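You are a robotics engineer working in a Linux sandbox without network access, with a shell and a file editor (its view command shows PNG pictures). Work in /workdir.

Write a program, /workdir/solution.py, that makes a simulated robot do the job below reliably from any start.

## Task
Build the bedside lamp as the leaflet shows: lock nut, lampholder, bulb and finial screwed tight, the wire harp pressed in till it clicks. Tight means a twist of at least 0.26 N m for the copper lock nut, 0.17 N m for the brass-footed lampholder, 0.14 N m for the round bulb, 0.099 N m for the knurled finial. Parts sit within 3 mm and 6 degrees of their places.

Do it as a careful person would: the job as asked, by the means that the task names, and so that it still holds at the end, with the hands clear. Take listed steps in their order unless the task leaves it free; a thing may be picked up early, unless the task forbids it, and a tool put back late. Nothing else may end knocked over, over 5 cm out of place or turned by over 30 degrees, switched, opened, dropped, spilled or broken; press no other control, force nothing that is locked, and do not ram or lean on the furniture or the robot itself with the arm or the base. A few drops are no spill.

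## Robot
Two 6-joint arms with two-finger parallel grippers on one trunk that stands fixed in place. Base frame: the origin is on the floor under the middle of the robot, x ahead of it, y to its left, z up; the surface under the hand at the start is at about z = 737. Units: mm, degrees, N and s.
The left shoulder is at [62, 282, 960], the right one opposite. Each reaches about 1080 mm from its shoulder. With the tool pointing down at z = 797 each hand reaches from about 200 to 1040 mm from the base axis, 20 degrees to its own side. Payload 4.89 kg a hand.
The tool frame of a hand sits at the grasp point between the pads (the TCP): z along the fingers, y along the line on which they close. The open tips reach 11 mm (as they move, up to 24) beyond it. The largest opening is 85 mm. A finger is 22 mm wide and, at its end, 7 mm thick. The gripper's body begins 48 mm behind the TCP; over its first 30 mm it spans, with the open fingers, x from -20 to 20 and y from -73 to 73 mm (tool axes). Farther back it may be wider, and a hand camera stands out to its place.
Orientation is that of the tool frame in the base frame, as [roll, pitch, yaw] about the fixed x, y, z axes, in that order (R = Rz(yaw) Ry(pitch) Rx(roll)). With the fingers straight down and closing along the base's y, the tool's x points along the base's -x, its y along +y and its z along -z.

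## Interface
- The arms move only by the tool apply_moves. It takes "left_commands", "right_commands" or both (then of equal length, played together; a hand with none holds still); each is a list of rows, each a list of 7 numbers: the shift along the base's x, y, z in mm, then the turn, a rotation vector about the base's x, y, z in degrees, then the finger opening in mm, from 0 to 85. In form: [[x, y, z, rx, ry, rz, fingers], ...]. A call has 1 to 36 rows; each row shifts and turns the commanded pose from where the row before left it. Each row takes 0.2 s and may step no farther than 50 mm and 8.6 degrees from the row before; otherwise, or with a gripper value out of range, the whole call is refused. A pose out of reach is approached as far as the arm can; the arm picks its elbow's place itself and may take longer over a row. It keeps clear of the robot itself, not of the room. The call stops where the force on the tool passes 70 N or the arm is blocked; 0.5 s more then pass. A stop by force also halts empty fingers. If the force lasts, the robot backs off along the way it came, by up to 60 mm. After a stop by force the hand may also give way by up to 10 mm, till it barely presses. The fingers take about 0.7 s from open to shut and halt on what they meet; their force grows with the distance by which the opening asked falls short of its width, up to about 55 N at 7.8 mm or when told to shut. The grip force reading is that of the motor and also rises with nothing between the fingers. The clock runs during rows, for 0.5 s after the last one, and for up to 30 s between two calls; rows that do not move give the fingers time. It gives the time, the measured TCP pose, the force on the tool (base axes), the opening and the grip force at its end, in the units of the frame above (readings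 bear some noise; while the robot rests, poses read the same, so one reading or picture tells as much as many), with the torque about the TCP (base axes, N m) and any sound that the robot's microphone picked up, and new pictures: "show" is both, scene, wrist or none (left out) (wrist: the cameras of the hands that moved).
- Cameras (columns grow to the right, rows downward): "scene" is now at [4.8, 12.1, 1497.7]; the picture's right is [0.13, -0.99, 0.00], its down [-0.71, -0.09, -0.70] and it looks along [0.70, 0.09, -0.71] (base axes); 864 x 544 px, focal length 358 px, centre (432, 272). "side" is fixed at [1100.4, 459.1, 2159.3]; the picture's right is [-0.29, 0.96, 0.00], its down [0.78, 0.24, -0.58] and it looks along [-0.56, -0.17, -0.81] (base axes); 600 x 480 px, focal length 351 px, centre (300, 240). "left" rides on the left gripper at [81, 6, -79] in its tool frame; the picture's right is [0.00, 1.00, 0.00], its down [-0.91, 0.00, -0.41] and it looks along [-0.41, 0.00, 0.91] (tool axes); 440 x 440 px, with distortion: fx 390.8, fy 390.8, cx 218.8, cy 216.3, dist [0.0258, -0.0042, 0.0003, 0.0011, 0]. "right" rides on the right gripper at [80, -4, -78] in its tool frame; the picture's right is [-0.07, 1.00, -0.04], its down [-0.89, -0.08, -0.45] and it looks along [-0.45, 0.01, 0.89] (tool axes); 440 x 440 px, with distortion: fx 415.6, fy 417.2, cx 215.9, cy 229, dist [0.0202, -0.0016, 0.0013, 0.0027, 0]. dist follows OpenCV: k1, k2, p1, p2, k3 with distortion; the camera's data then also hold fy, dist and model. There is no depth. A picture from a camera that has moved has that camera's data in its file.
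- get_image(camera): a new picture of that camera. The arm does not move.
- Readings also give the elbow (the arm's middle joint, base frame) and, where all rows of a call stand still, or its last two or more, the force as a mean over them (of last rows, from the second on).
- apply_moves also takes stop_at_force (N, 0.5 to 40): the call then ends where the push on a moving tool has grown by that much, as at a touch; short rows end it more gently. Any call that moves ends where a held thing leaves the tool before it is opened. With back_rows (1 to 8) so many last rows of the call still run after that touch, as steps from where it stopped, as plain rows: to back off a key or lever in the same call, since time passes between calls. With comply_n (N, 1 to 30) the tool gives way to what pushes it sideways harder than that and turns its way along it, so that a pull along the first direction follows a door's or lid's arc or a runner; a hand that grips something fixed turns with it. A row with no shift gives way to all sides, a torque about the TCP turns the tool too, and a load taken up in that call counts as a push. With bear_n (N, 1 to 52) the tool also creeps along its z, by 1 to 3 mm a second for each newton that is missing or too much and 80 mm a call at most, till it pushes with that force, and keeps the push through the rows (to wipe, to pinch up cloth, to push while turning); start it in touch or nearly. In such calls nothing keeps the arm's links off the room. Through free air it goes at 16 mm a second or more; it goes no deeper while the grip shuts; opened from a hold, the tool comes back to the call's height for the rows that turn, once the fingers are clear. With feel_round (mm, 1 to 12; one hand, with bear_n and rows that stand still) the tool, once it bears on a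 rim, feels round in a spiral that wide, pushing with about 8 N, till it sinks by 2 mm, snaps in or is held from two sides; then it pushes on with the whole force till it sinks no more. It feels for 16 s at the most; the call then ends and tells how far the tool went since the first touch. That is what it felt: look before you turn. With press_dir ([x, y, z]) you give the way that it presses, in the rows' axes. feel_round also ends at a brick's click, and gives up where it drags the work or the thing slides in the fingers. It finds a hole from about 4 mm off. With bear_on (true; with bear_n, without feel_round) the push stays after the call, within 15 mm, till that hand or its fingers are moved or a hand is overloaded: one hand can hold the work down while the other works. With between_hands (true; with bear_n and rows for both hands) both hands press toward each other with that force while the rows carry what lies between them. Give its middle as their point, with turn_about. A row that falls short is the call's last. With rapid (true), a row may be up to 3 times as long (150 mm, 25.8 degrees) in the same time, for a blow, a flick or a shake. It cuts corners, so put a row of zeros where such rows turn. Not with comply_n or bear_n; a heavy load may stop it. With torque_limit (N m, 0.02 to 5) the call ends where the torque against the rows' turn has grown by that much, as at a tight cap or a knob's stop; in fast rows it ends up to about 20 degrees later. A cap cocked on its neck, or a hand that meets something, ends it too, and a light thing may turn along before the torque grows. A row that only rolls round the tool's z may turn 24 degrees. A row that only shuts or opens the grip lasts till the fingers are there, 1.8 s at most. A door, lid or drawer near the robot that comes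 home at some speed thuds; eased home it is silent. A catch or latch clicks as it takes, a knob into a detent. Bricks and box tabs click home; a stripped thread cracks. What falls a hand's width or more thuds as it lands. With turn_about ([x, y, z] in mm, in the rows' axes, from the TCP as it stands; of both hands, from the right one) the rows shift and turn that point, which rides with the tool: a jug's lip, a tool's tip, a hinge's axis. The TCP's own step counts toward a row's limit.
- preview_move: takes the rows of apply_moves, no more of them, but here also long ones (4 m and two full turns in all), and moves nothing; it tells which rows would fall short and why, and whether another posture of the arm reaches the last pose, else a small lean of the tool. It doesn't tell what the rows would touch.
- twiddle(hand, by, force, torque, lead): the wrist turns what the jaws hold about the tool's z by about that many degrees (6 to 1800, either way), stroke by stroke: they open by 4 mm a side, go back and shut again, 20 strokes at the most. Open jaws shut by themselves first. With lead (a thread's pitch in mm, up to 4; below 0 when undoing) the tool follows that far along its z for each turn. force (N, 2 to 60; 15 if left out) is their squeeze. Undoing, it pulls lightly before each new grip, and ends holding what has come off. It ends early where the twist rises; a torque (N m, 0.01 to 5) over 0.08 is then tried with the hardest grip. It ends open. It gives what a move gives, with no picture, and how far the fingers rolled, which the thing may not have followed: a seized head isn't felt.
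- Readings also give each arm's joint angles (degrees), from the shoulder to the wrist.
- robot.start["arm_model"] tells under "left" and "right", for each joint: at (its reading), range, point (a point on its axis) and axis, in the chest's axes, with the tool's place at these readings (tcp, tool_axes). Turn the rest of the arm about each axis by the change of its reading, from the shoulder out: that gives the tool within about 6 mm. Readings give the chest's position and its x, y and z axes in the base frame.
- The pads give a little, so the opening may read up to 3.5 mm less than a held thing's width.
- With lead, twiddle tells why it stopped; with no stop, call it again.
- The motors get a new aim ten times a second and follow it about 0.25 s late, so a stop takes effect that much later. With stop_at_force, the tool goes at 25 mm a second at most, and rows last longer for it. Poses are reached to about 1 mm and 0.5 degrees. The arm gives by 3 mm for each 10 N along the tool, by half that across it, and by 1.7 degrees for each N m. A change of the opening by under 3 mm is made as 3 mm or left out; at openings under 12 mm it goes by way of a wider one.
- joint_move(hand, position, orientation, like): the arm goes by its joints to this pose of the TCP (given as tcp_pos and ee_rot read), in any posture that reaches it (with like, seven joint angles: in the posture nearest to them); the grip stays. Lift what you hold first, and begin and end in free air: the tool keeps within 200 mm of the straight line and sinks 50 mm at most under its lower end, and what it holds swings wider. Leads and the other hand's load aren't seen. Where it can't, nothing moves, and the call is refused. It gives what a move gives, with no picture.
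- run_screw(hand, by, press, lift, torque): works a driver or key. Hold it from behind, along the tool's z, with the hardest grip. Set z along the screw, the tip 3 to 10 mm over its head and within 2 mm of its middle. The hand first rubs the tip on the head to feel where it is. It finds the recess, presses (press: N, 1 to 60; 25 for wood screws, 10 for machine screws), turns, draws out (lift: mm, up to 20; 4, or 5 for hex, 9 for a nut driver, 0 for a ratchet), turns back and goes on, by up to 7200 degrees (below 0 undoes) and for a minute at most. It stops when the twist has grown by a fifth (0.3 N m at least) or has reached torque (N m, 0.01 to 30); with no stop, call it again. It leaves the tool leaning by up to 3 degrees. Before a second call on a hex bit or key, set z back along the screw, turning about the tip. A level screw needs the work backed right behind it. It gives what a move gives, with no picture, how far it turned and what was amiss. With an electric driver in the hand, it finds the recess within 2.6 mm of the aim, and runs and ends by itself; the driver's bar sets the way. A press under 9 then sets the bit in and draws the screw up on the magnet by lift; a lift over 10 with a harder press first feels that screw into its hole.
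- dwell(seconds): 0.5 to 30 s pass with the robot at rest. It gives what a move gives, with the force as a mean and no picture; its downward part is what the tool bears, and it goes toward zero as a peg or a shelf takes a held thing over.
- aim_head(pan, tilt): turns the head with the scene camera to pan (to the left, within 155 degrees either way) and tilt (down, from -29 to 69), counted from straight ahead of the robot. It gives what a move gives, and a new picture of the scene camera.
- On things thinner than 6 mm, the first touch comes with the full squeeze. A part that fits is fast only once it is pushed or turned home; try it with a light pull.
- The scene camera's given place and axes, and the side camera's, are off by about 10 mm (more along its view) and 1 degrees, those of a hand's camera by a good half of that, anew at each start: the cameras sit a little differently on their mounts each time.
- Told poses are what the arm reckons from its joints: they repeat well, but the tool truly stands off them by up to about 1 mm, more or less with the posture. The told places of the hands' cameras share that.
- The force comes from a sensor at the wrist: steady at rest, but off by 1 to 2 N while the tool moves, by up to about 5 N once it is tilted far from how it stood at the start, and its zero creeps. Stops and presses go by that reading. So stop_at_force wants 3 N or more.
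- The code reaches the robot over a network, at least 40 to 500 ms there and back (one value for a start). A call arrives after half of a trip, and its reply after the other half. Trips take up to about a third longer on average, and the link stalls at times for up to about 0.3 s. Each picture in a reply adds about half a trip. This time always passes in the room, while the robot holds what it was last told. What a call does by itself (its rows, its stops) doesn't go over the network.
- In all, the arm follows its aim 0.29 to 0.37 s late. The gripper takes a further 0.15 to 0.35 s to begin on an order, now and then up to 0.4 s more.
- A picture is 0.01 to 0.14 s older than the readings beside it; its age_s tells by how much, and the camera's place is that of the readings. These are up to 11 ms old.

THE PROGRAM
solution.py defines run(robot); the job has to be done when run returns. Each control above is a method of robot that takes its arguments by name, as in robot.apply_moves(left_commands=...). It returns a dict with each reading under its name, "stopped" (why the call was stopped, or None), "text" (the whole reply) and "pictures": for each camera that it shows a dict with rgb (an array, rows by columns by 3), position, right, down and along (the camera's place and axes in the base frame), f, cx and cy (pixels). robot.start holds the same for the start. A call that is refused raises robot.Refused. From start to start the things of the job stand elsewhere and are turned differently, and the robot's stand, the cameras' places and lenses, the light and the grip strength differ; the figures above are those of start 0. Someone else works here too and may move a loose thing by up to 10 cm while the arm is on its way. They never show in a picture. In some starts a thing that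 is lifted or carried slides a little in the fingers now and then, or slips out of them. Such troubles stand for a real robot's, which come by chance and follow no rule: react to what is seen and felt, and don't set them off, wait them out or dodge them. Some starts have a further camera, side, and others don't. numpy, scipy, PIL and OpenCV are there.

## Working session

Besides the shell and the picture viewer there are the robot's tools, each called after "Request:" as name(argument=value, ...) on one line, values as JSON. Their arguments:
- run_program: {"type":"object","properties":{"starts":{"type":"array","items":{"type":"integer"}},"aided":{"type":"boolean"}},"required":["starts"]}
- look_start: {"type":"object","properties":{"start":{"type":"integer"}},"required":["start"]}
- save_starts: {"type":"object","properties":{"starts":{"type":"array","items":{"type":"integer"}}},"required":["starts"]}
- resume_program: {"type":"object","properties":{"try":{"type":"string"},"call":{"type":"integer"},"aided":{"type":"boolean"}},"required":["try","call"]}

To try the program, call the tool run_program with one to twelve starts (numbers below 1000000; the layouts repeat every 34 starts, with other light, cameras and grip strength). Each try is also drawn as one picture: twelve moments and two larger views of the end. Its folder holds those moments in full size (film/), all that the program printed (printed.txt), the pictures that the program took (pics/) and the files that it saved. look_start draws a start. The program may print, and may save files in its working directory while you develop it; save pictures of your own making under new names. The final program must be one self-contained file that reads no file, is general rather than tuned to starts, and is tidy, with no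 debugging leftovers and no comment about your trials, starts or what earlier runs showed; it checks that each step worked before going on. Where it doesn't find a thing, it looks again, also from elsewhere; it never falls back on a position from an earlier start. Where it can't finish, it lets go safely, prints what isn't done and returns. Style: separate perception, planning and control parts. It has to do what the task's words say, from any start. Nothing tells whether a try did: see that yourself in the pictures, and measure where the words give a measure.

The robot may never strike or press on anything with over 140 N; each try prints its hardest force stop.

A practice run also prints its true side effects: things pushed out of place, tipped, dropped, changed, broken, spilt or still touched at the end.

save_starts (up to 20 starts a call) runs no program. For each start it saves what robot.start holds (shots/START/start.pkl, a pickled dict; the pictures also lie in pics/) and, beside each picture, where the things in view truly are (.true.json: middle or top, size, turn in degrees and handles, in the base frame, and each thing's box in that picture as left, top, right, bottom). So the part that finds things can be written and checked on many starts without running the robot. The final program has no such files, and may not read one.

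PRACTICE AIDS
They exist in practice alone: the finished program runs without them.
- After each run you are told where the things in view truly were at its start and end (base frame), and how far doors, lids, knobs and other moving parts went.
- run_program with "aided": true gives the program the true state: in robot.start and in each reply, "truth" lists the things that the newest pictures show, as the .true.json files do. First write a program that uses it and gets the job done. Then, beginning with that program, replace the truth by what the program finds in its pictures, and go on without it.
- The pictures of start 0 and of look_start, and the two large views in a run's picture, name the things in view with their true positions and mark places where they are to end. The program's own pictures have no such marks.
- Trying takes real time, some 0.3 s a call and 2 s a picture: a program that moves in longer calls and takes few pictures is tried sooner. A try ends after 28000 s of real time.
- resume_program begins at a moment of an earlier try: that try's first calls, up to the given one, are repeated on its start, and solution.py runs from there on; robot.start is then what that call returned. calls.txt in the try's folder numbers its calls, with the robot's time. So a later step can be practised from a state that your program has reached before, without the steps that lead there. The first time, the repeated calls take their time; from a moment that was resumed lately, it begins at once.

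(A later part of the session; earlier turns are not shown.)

```bash
cd /workdir; ls runs/040_start1001 runs/040_start1001/film; cat > dev/endcheck.py <<'EOF'
import sys,numpy as np
sys.path.insert(0,'/workdir/dev'); import plain_v1 as S
names='cup barrel ball cone saddle shade lampholder bulb harp finial'.split()
seat={s.kind.name:s for s in S.STEPS}
exp=np.array([seat[n].seat+seat[n].kind.shape.middle[2] for n in names])
for line in open(sys.argv[1]):
    v=line.split(); st=v[0]; P=np.array(v[1:],float).reshape(-1,3); foot,P=P[0],P[1:]
    A=np.c_[np.ones(len(exp)),exp]; c=np.linalg.lstsq(A,P[:,2],rcond=None)[0]; r=P[:,2]-A@c
    print(st,'table %.1f scale %.3f'%tuple(c),'max off axis %.1f'%np.linalg.norm(P[:,:2]-foot[:2],axis=1).max(),'height residuals',np.round(r,1))
EOF
cat > /tmp/b40.txt <<'EOF'
1000 683 160 837 683 161 770 683 160 790 683 160 834 683 161 876 683 160 911 683 160 991 683 160 945 683 160 983 683 160 974 683 160 1047
1001 731 -75 828 731 -74 761 732 -75 781 732 -75 825 731 -75 869 732 -75 904 732 -76 984 731 -75 938 731 -75 976 732 -75 967 732 -75 1041
1002 654 197 837 654 198 772 654 197 792 654 197 834 653 197 876 655 197 910 654 197 987 654 197 942 654 197 979 655 197 970 654 197 1042
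1003 733 101 825 733 100 761 733 101 780 734 101 822 733 100 863 733 100 896 734 100 972 733 101 928 733 101 964 733 100 956 733 100 1026
1004 708 127 821 708 127 758 708 126 777 709 127 818 709 127 858 709 127 891 708 127 966 708 127 923 708 127 958 709 127 950 709 127 1019
1005 750 115 838 750 115 773 750 116 793 750 116 835 750 115 876 751 115 909 751 115 986 750 115 942 750 115 978 751 115 969 751 115 1040
1006 760 143 839 761 143 772 760 143 792 760 143 836 760 143 879 760 143 914 760 144 994 760 143 947 760 143 985 760 143 976 760 143 1050
1007 679 161 840 678 161 776 679 161 795 679 160 837 679 161 878 679 160 911 679 160 987 679 161 943 679 161 979 679 160 971 679 160 1041
1008 763 142 822 763 141 757 763 141 777 763 141 819 763 141 860 763 142 894 763 142 971 763 142 926 763 142 963 763 142 954 763 142 1025
EOF
dev/py dev/endcheck.py /tmp/b40.txt
```

```text
runs/040_start1001:
calls.txt
film
film.png
pics
printed.txt
solution.py

runs/040_start1001/film:
00_0s.png
01_46s.png
02_114s.png
03_188s.png
04_308s.png
05_434s.png
06_671s.png
07_874s.png
08_1084s.png
09_1336s.png
10_1565s.png
11_1836s.png
1000 table 742.3 scale 0.994 max off axis 1.0 height residuals [-0.1  0.   0.3 -0.4 -0.2 -0.1  0.2  0.5 -0.3 -0.2]
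1001 table 733.0 scale 1.004 max off axis 1.4 height residuals [-0.1 -0.2 -0.3  0.5  0.3 -0.4  0.4  0.3 -0.4 -0.1]
1002 table 745.3 scale 0.966 max off axis 1.0 height residuals [-0.4  0.3 -0.2  0.3  0.5 -0.2 -0.1  0.2 -0.8  0.3]
1003 table 734.5 scale 0.949 max off axis 1.4 height residuals [-0.1 -0.1  0.1  0.3  0.1 -0.2 -0.  -0.  -0.2  0.2]
1004 table 731.9 scale 0.935 max off axis 1.0 height residuals [-0.1  0.2  0.  -0.2  0.1 -0.1  0.5 -0.  -0.3  0.1]
1005 table 746.8 scale 0.955 max off axis 1.0 height residuals [-0.6  0.3  0.3  0.2 -0.2 -0.   0.5  0.3 -0.9  0.1]
1006 table 744.3 scale 0.996 max off axis 1.0 height residuals [-0.2 -0.1  0.1  0.3  0.4  0.4 -0.2 -0.  -0.8  0.1]
1007 table 749.5 scale 0.949 max off axis 1.0 height residuals [-0.1 -0.1  0.1  0.3  0.1 -0.2 -0.  -0.  -0.2  0.2]
1008 table 730.6 scale 0.960 max off axis 1.0 height residuals [-0.4  0.4  0.1 -0.1  0.3  0.1 -0.1  0.4 -0.6 -0. ]
```

View /workdir/runs/040_start1001/film.png

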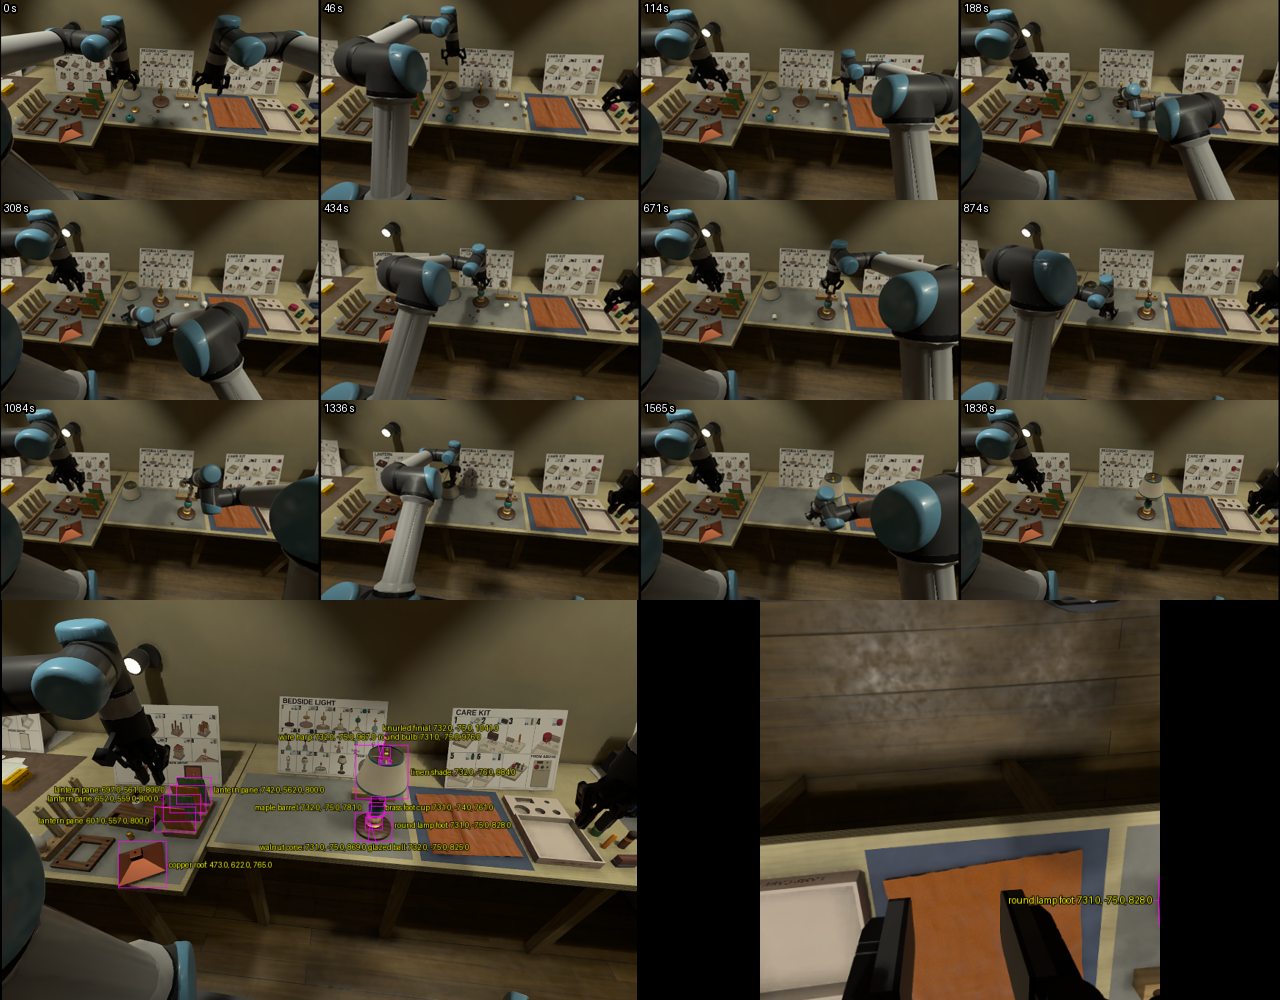

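```bash
cd /workdir; for r in runs/040_*; do echo $r $(stat -c '%y' $r/solution.py | cut -c6-16) first $(ls -tr $r/pics | head -1 | xargs -I{} stat -c '%y' $r/pics/{} | cut -c6-16) last $(ls -t $r/pics | head -1 | xargs -I{} stat -c '%y' $r/pics/{} | cut -c6-16) film $(stat -c '%y' $r/film.png | cut -c6-16); done; md5sum solution.py runs/040_start1000/solution.py
python3 - <<'EOF'
from PIL import Image
import glob
ims=[]
for r in sorted(glob.glob('/workdir/runs/040_*')):
    f=sorted(glob.glob(r+'/film/*.png'))[-1]; im=Image.open(f).convert('RGB'); w,h=im.size
    ims.append(im.crop((int(w*.36),int(h*.2),int(w*.72),int(h*.72))).resize((500,455),Image.LANCZOS))
M=Image.new('RGB',(1500,1365))
for i,im in enumerate(ims): M.paste(im,(i%3*500,i//3*455))
M.save('/workdir/dev/ends040.png')
EOF
```

```text
runs/040_start1000 01-05 22:26 first 01-01 00:00 last 01-01 00:00 film 01-01 00:00
runs/040_start1001 01-05 22:26 first 01-01 00:00 last 01-01 00:00 film 01-01 00:00
runs/040_start1002 01-05 22:26 first 01-01 00:00 last 01-01 00:00 film 01-01 00:00
runs/040_start1003 01-05 22:26 first 01-01 00:00 last 01-01 00:00 film 01-01 00:00
runs/040_start1004 01-05 22:26 first 01-01 00:00 last 01-01 00:00 film 01-01 00:00
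runs/040_start1005 01-05 22:26 first 01-01 00:00 last 01-01 00:00 film 01-01 00:00
runs/040_start1006 01-05 22:26 first 01-01 00:00 last 01-01 00:00 film 01-01 00:00
runs/040_start1007 01-05 22:26 first 01-01 00:00 last 01-01 00:00 film 01-01 00:00
runs/040_start1008 01-05 22:27 first 01-01 00:00 last 01-01 00:00 film 01-01 00:00
148baa9a0232337c34e443fa6316e3a5  solution.py
148baa9a0232337c34e443fa6316e3a5  runs/040_start1000/solution.py
```

View /workdir/dev/ends040.png

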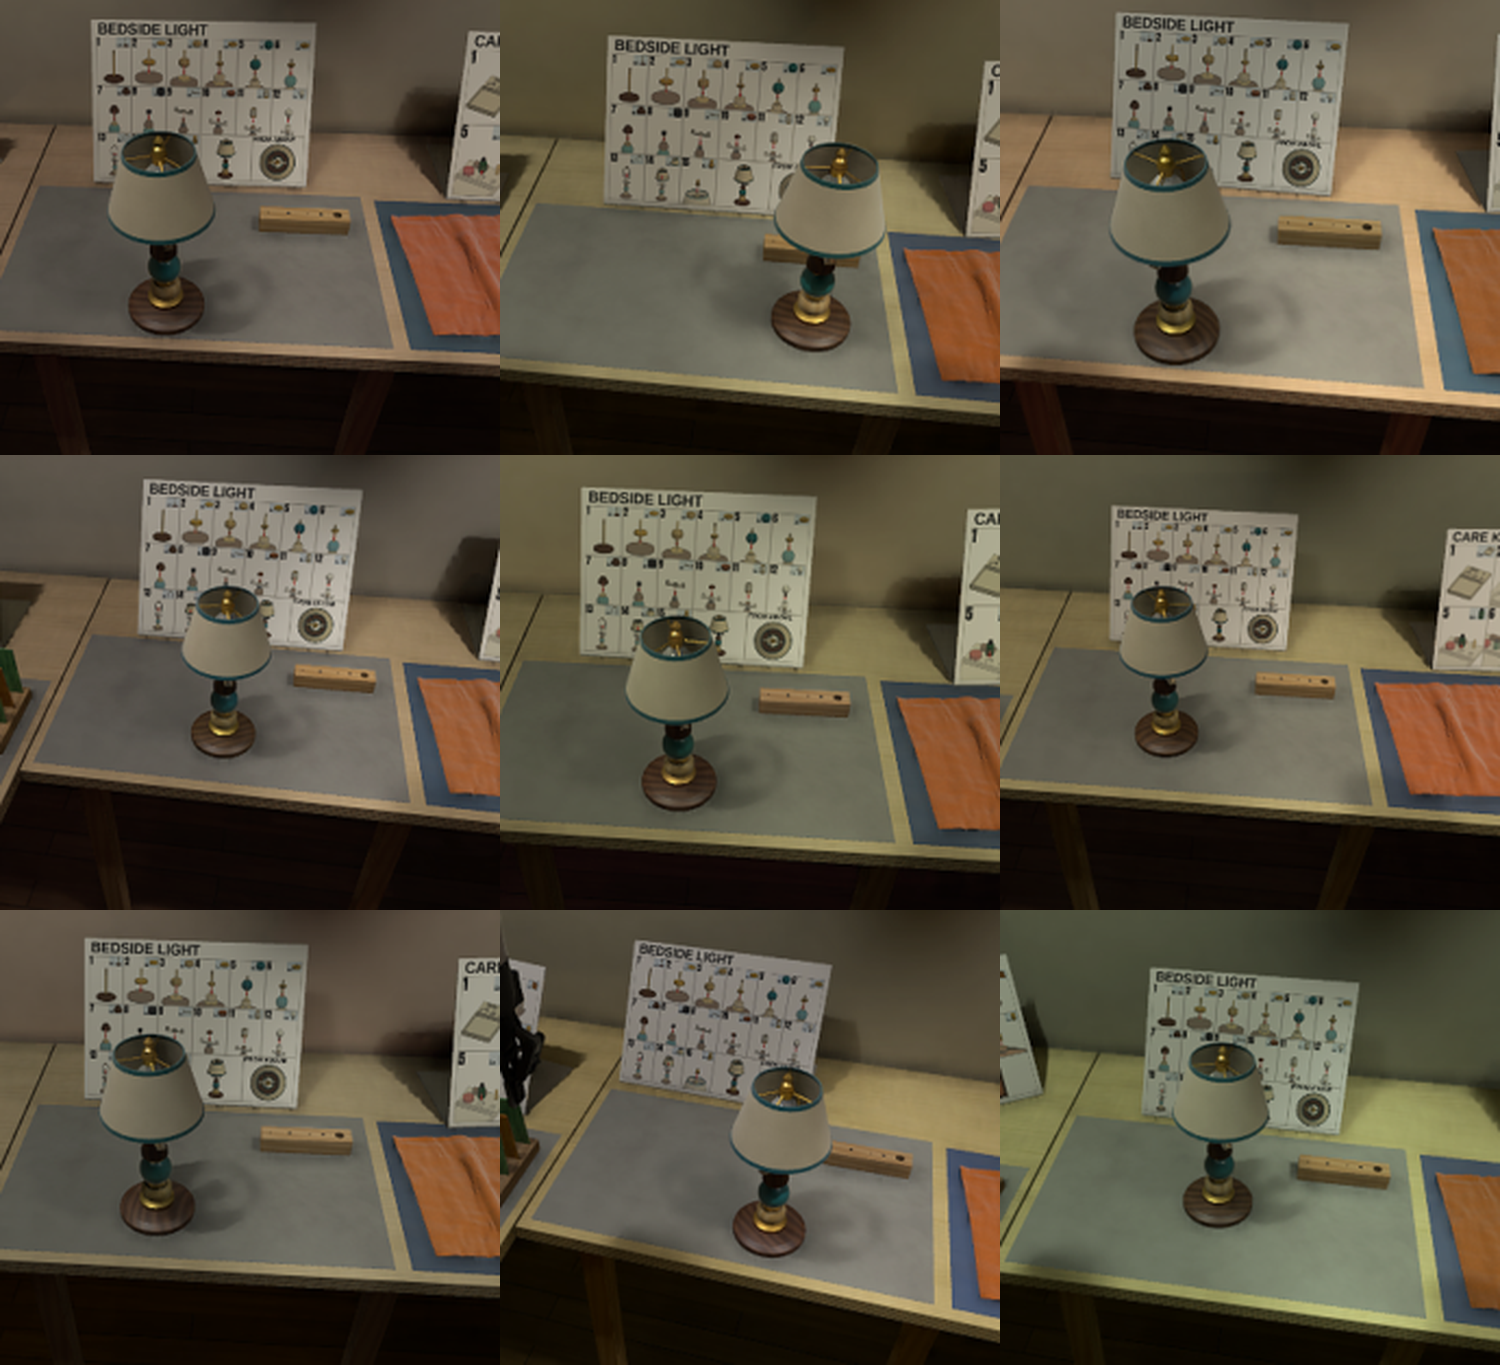

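Request:
run_program(starts=[1009], aided=false)

```text
start 1009: the program ran to its end; ended at 1664 s after 763 calls; force stops 0; side effects: none; picture: runs/041_start1009/film.png
truly, at the start (base frame, mm): round lamp foot middle [840.0, 184.0, 839.0], turned 23.0 degrees; brass foot cup middle [702.0, 250.0, 752.0], turned -105.0 degrees; maple barrel middle [972.0, -1.0, 760.0], turned 22.0 degrees; brass ring middle [824.0, -75.0, 750.0], turned -23.0 degrees; glazed ball middle [642.0, 84.0, 768.0], turned -106.0 degrees; brass ring middle [726.0, -36.0, 750.0], turned -100.0 degrees; walnut cone middle [771.0, 25.0, 759.0], turned -151.0 degrees; black neck sleeve middle [742.0, 113.0, 753.0], turned 155.0 degrees; harp saddle middle [760.0, -188.0, 754.0], turned 144.0 degrees; linen shade middle [838.0, 378.0, 793.0], turned -157.0 degrees; copper lock nut middle [666.0, 388.0, 751.0], turned -105.0 degrees; brass-footed lampholder middle [634.0, 455.0, 762.0], turned -66.0 degrees; round bulb middle [946.0, -171.0, 766.0], turned -150.0 degrees; wire harp middle [922.0, -4.0, 816.0], turned -83.0 degrees; knurled finial middle [852.0, 59.0, 754.0], turned 72.0 degrees; lantern pane middle [638.0, 577.0, 811.0], turned -83.0 degrees
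truly, at the end (base frame, mm): round lamp foot middle [676.0, 201.0, 839.0], turned 19.0 degrees; brass foot cup middle [677.0, 201.0, 774.0], turned -110.0 degrees; maple barrel middle [676.0, 201.0, 793.0], turned 125.0 degrees; brass ring middle [675.0, 201.0, 861.0], turned -12.0 degrees; glazed ball middle [676.0, 202.0, 836.0], turned -141.0 degrees; brass ring middle [677.0, 201.0, 811.0], turned -87.0 degrees; walnut cone middle [675.0, 201.0, 878.0], turned -156.0 degrees; harp saddle middle [676.0, 202.0, 912.0], turned -140.0 degrees; linen shade middle [676.0, 202.0, 990.0], turned -111.0 degrees; brass-footed lampholder middle [676.0, 201.0, 945.0], turned 165.0 degrees; round bulb middle [676.0, 201.0, 982.0], turned 6.0 degrees; wire harp middle [676.0, 202.0, 973.0], turned -140.0 degrees; knurled finial middle [676.0, 202.0, 1045.0], turned 143.0 degrees; lantern pane middle [589.0, 571.0, 811.0], turned -83.0 degrees; lantern pane middle [638.0, 577.0, 811.0], turned -83.0 degrees; copper roof middle [466.0, 563.0, 780.0], turned -130.0 degrees
The nut is tight at 0.49 N m.
The lampholder is tight at 0.50 N m.
The bulb is tight at 0.39 N m.
Snag: the finial is not where it was.
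The finial is tight at 0.27 N m.
The lamp is built.
```

```bash
cd /workdir; echo "1009 676 201 839 677 201 774 676 201 793 676 202 836 675 201 878 676 202 912 676 202 990 676 201 945 676 201 982 676 202 973 676 202 1045" > /tmp/b41.txt; dev/py dev/endcheck.py /tmp/b41.txt; md5sum solution.py runs/041_start1009/solution.py runs/040_start1000/solution.py; grep -h "Snag\|Bump" runs/04[01]_*/printed.txt | cut -c1-80 | sort | uniq -c
python3 - <<'EOF'
import numpy as np
a=np.array([[834,189,683,160],[821,115,731,-75],[888,266,654,197],[822,147,733,101],[902,127,708,127],[877,60,750,115],[885,146,760,143],[848,280,679,161],[820,106,763,142],[840,184,676,201]])
print('foot moved',np.round(np.linalg.norm(a[:,:2]-a[:,2:],axis=1)))
EOF
```

```text
1009 table 746.6 scale 0.972 max off axis 1.0 height residuals [ 0.2 -0.3 -0.1  0.1  0.1 -0.1  0.2  0.3 -0.6  0. ]
148baa9a0232337c34e443fa6316e3a5  solution.py
148baa9a0232337c34e443fa6316e3a5  runs/041_start1009/solution.py
148baa9a0232337c34e443fa6316e3a5  runs/040_start1000/solution.py
      1 Snag: stopped in row 33 (right hand): the held thing left the tool; the commande
      1 Snag: stopped in row 6 (left hand): the held thing left the tool; the commanded 
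      1 Snag: stopped in row 7 (left hand): the held thing left the tool; the commanded 
      2 Snag: the ball is not where it was.
      1 Snag: the barrel is not where it was.
      1 Snag: the fingers did not close on the sleeve.
      1 Snag: the finial is not where it was.
      1 Snag: the harp does not go in.
      1 Snag: the lampholder is not where it was.
      1 Snag: the left hand has no free way.
      1 Snag: the ring does not go in.
      1 Snag: the sleeve is not where it was.
foot moved [154. 210. 244. 100. 194. 138. 125. 207.  67. 165.]
```

View /workdir/runs/041_start1009/film.png

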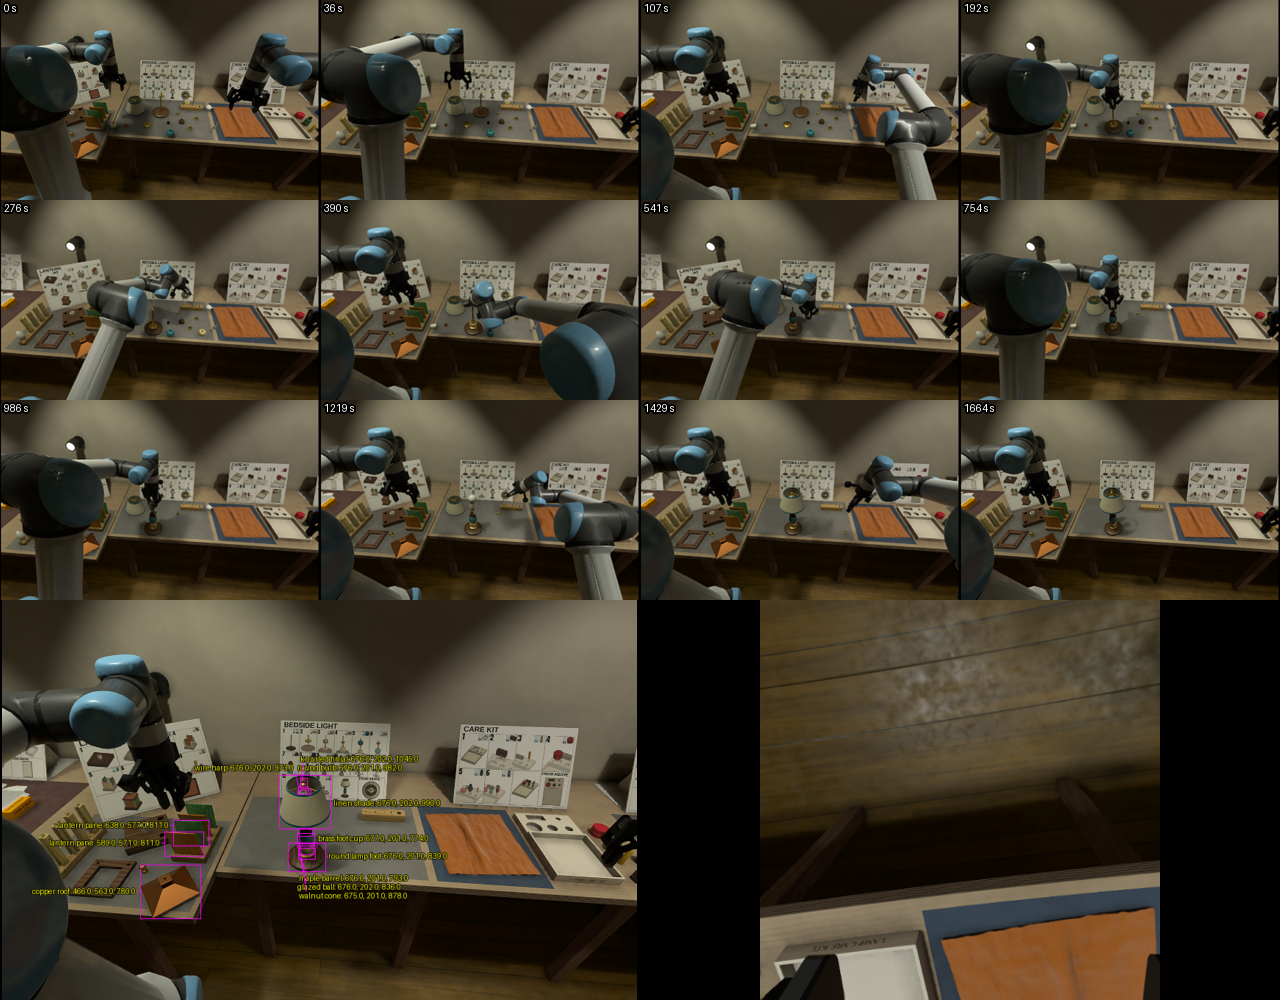

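```bash
cd /workdir && md5sum solution.py runs/04[01]_*/solution.py | cut -c1-32 | uniq -c && grep -c "The lamp is built" runs/04[01]_*/printed.txt | cut -d: -f2 | paste -sd' '
```

```text
     11 148baa9a0232337c34e443fa6316e3a5
1 1 1 1 1 1 1 1 1 1
```

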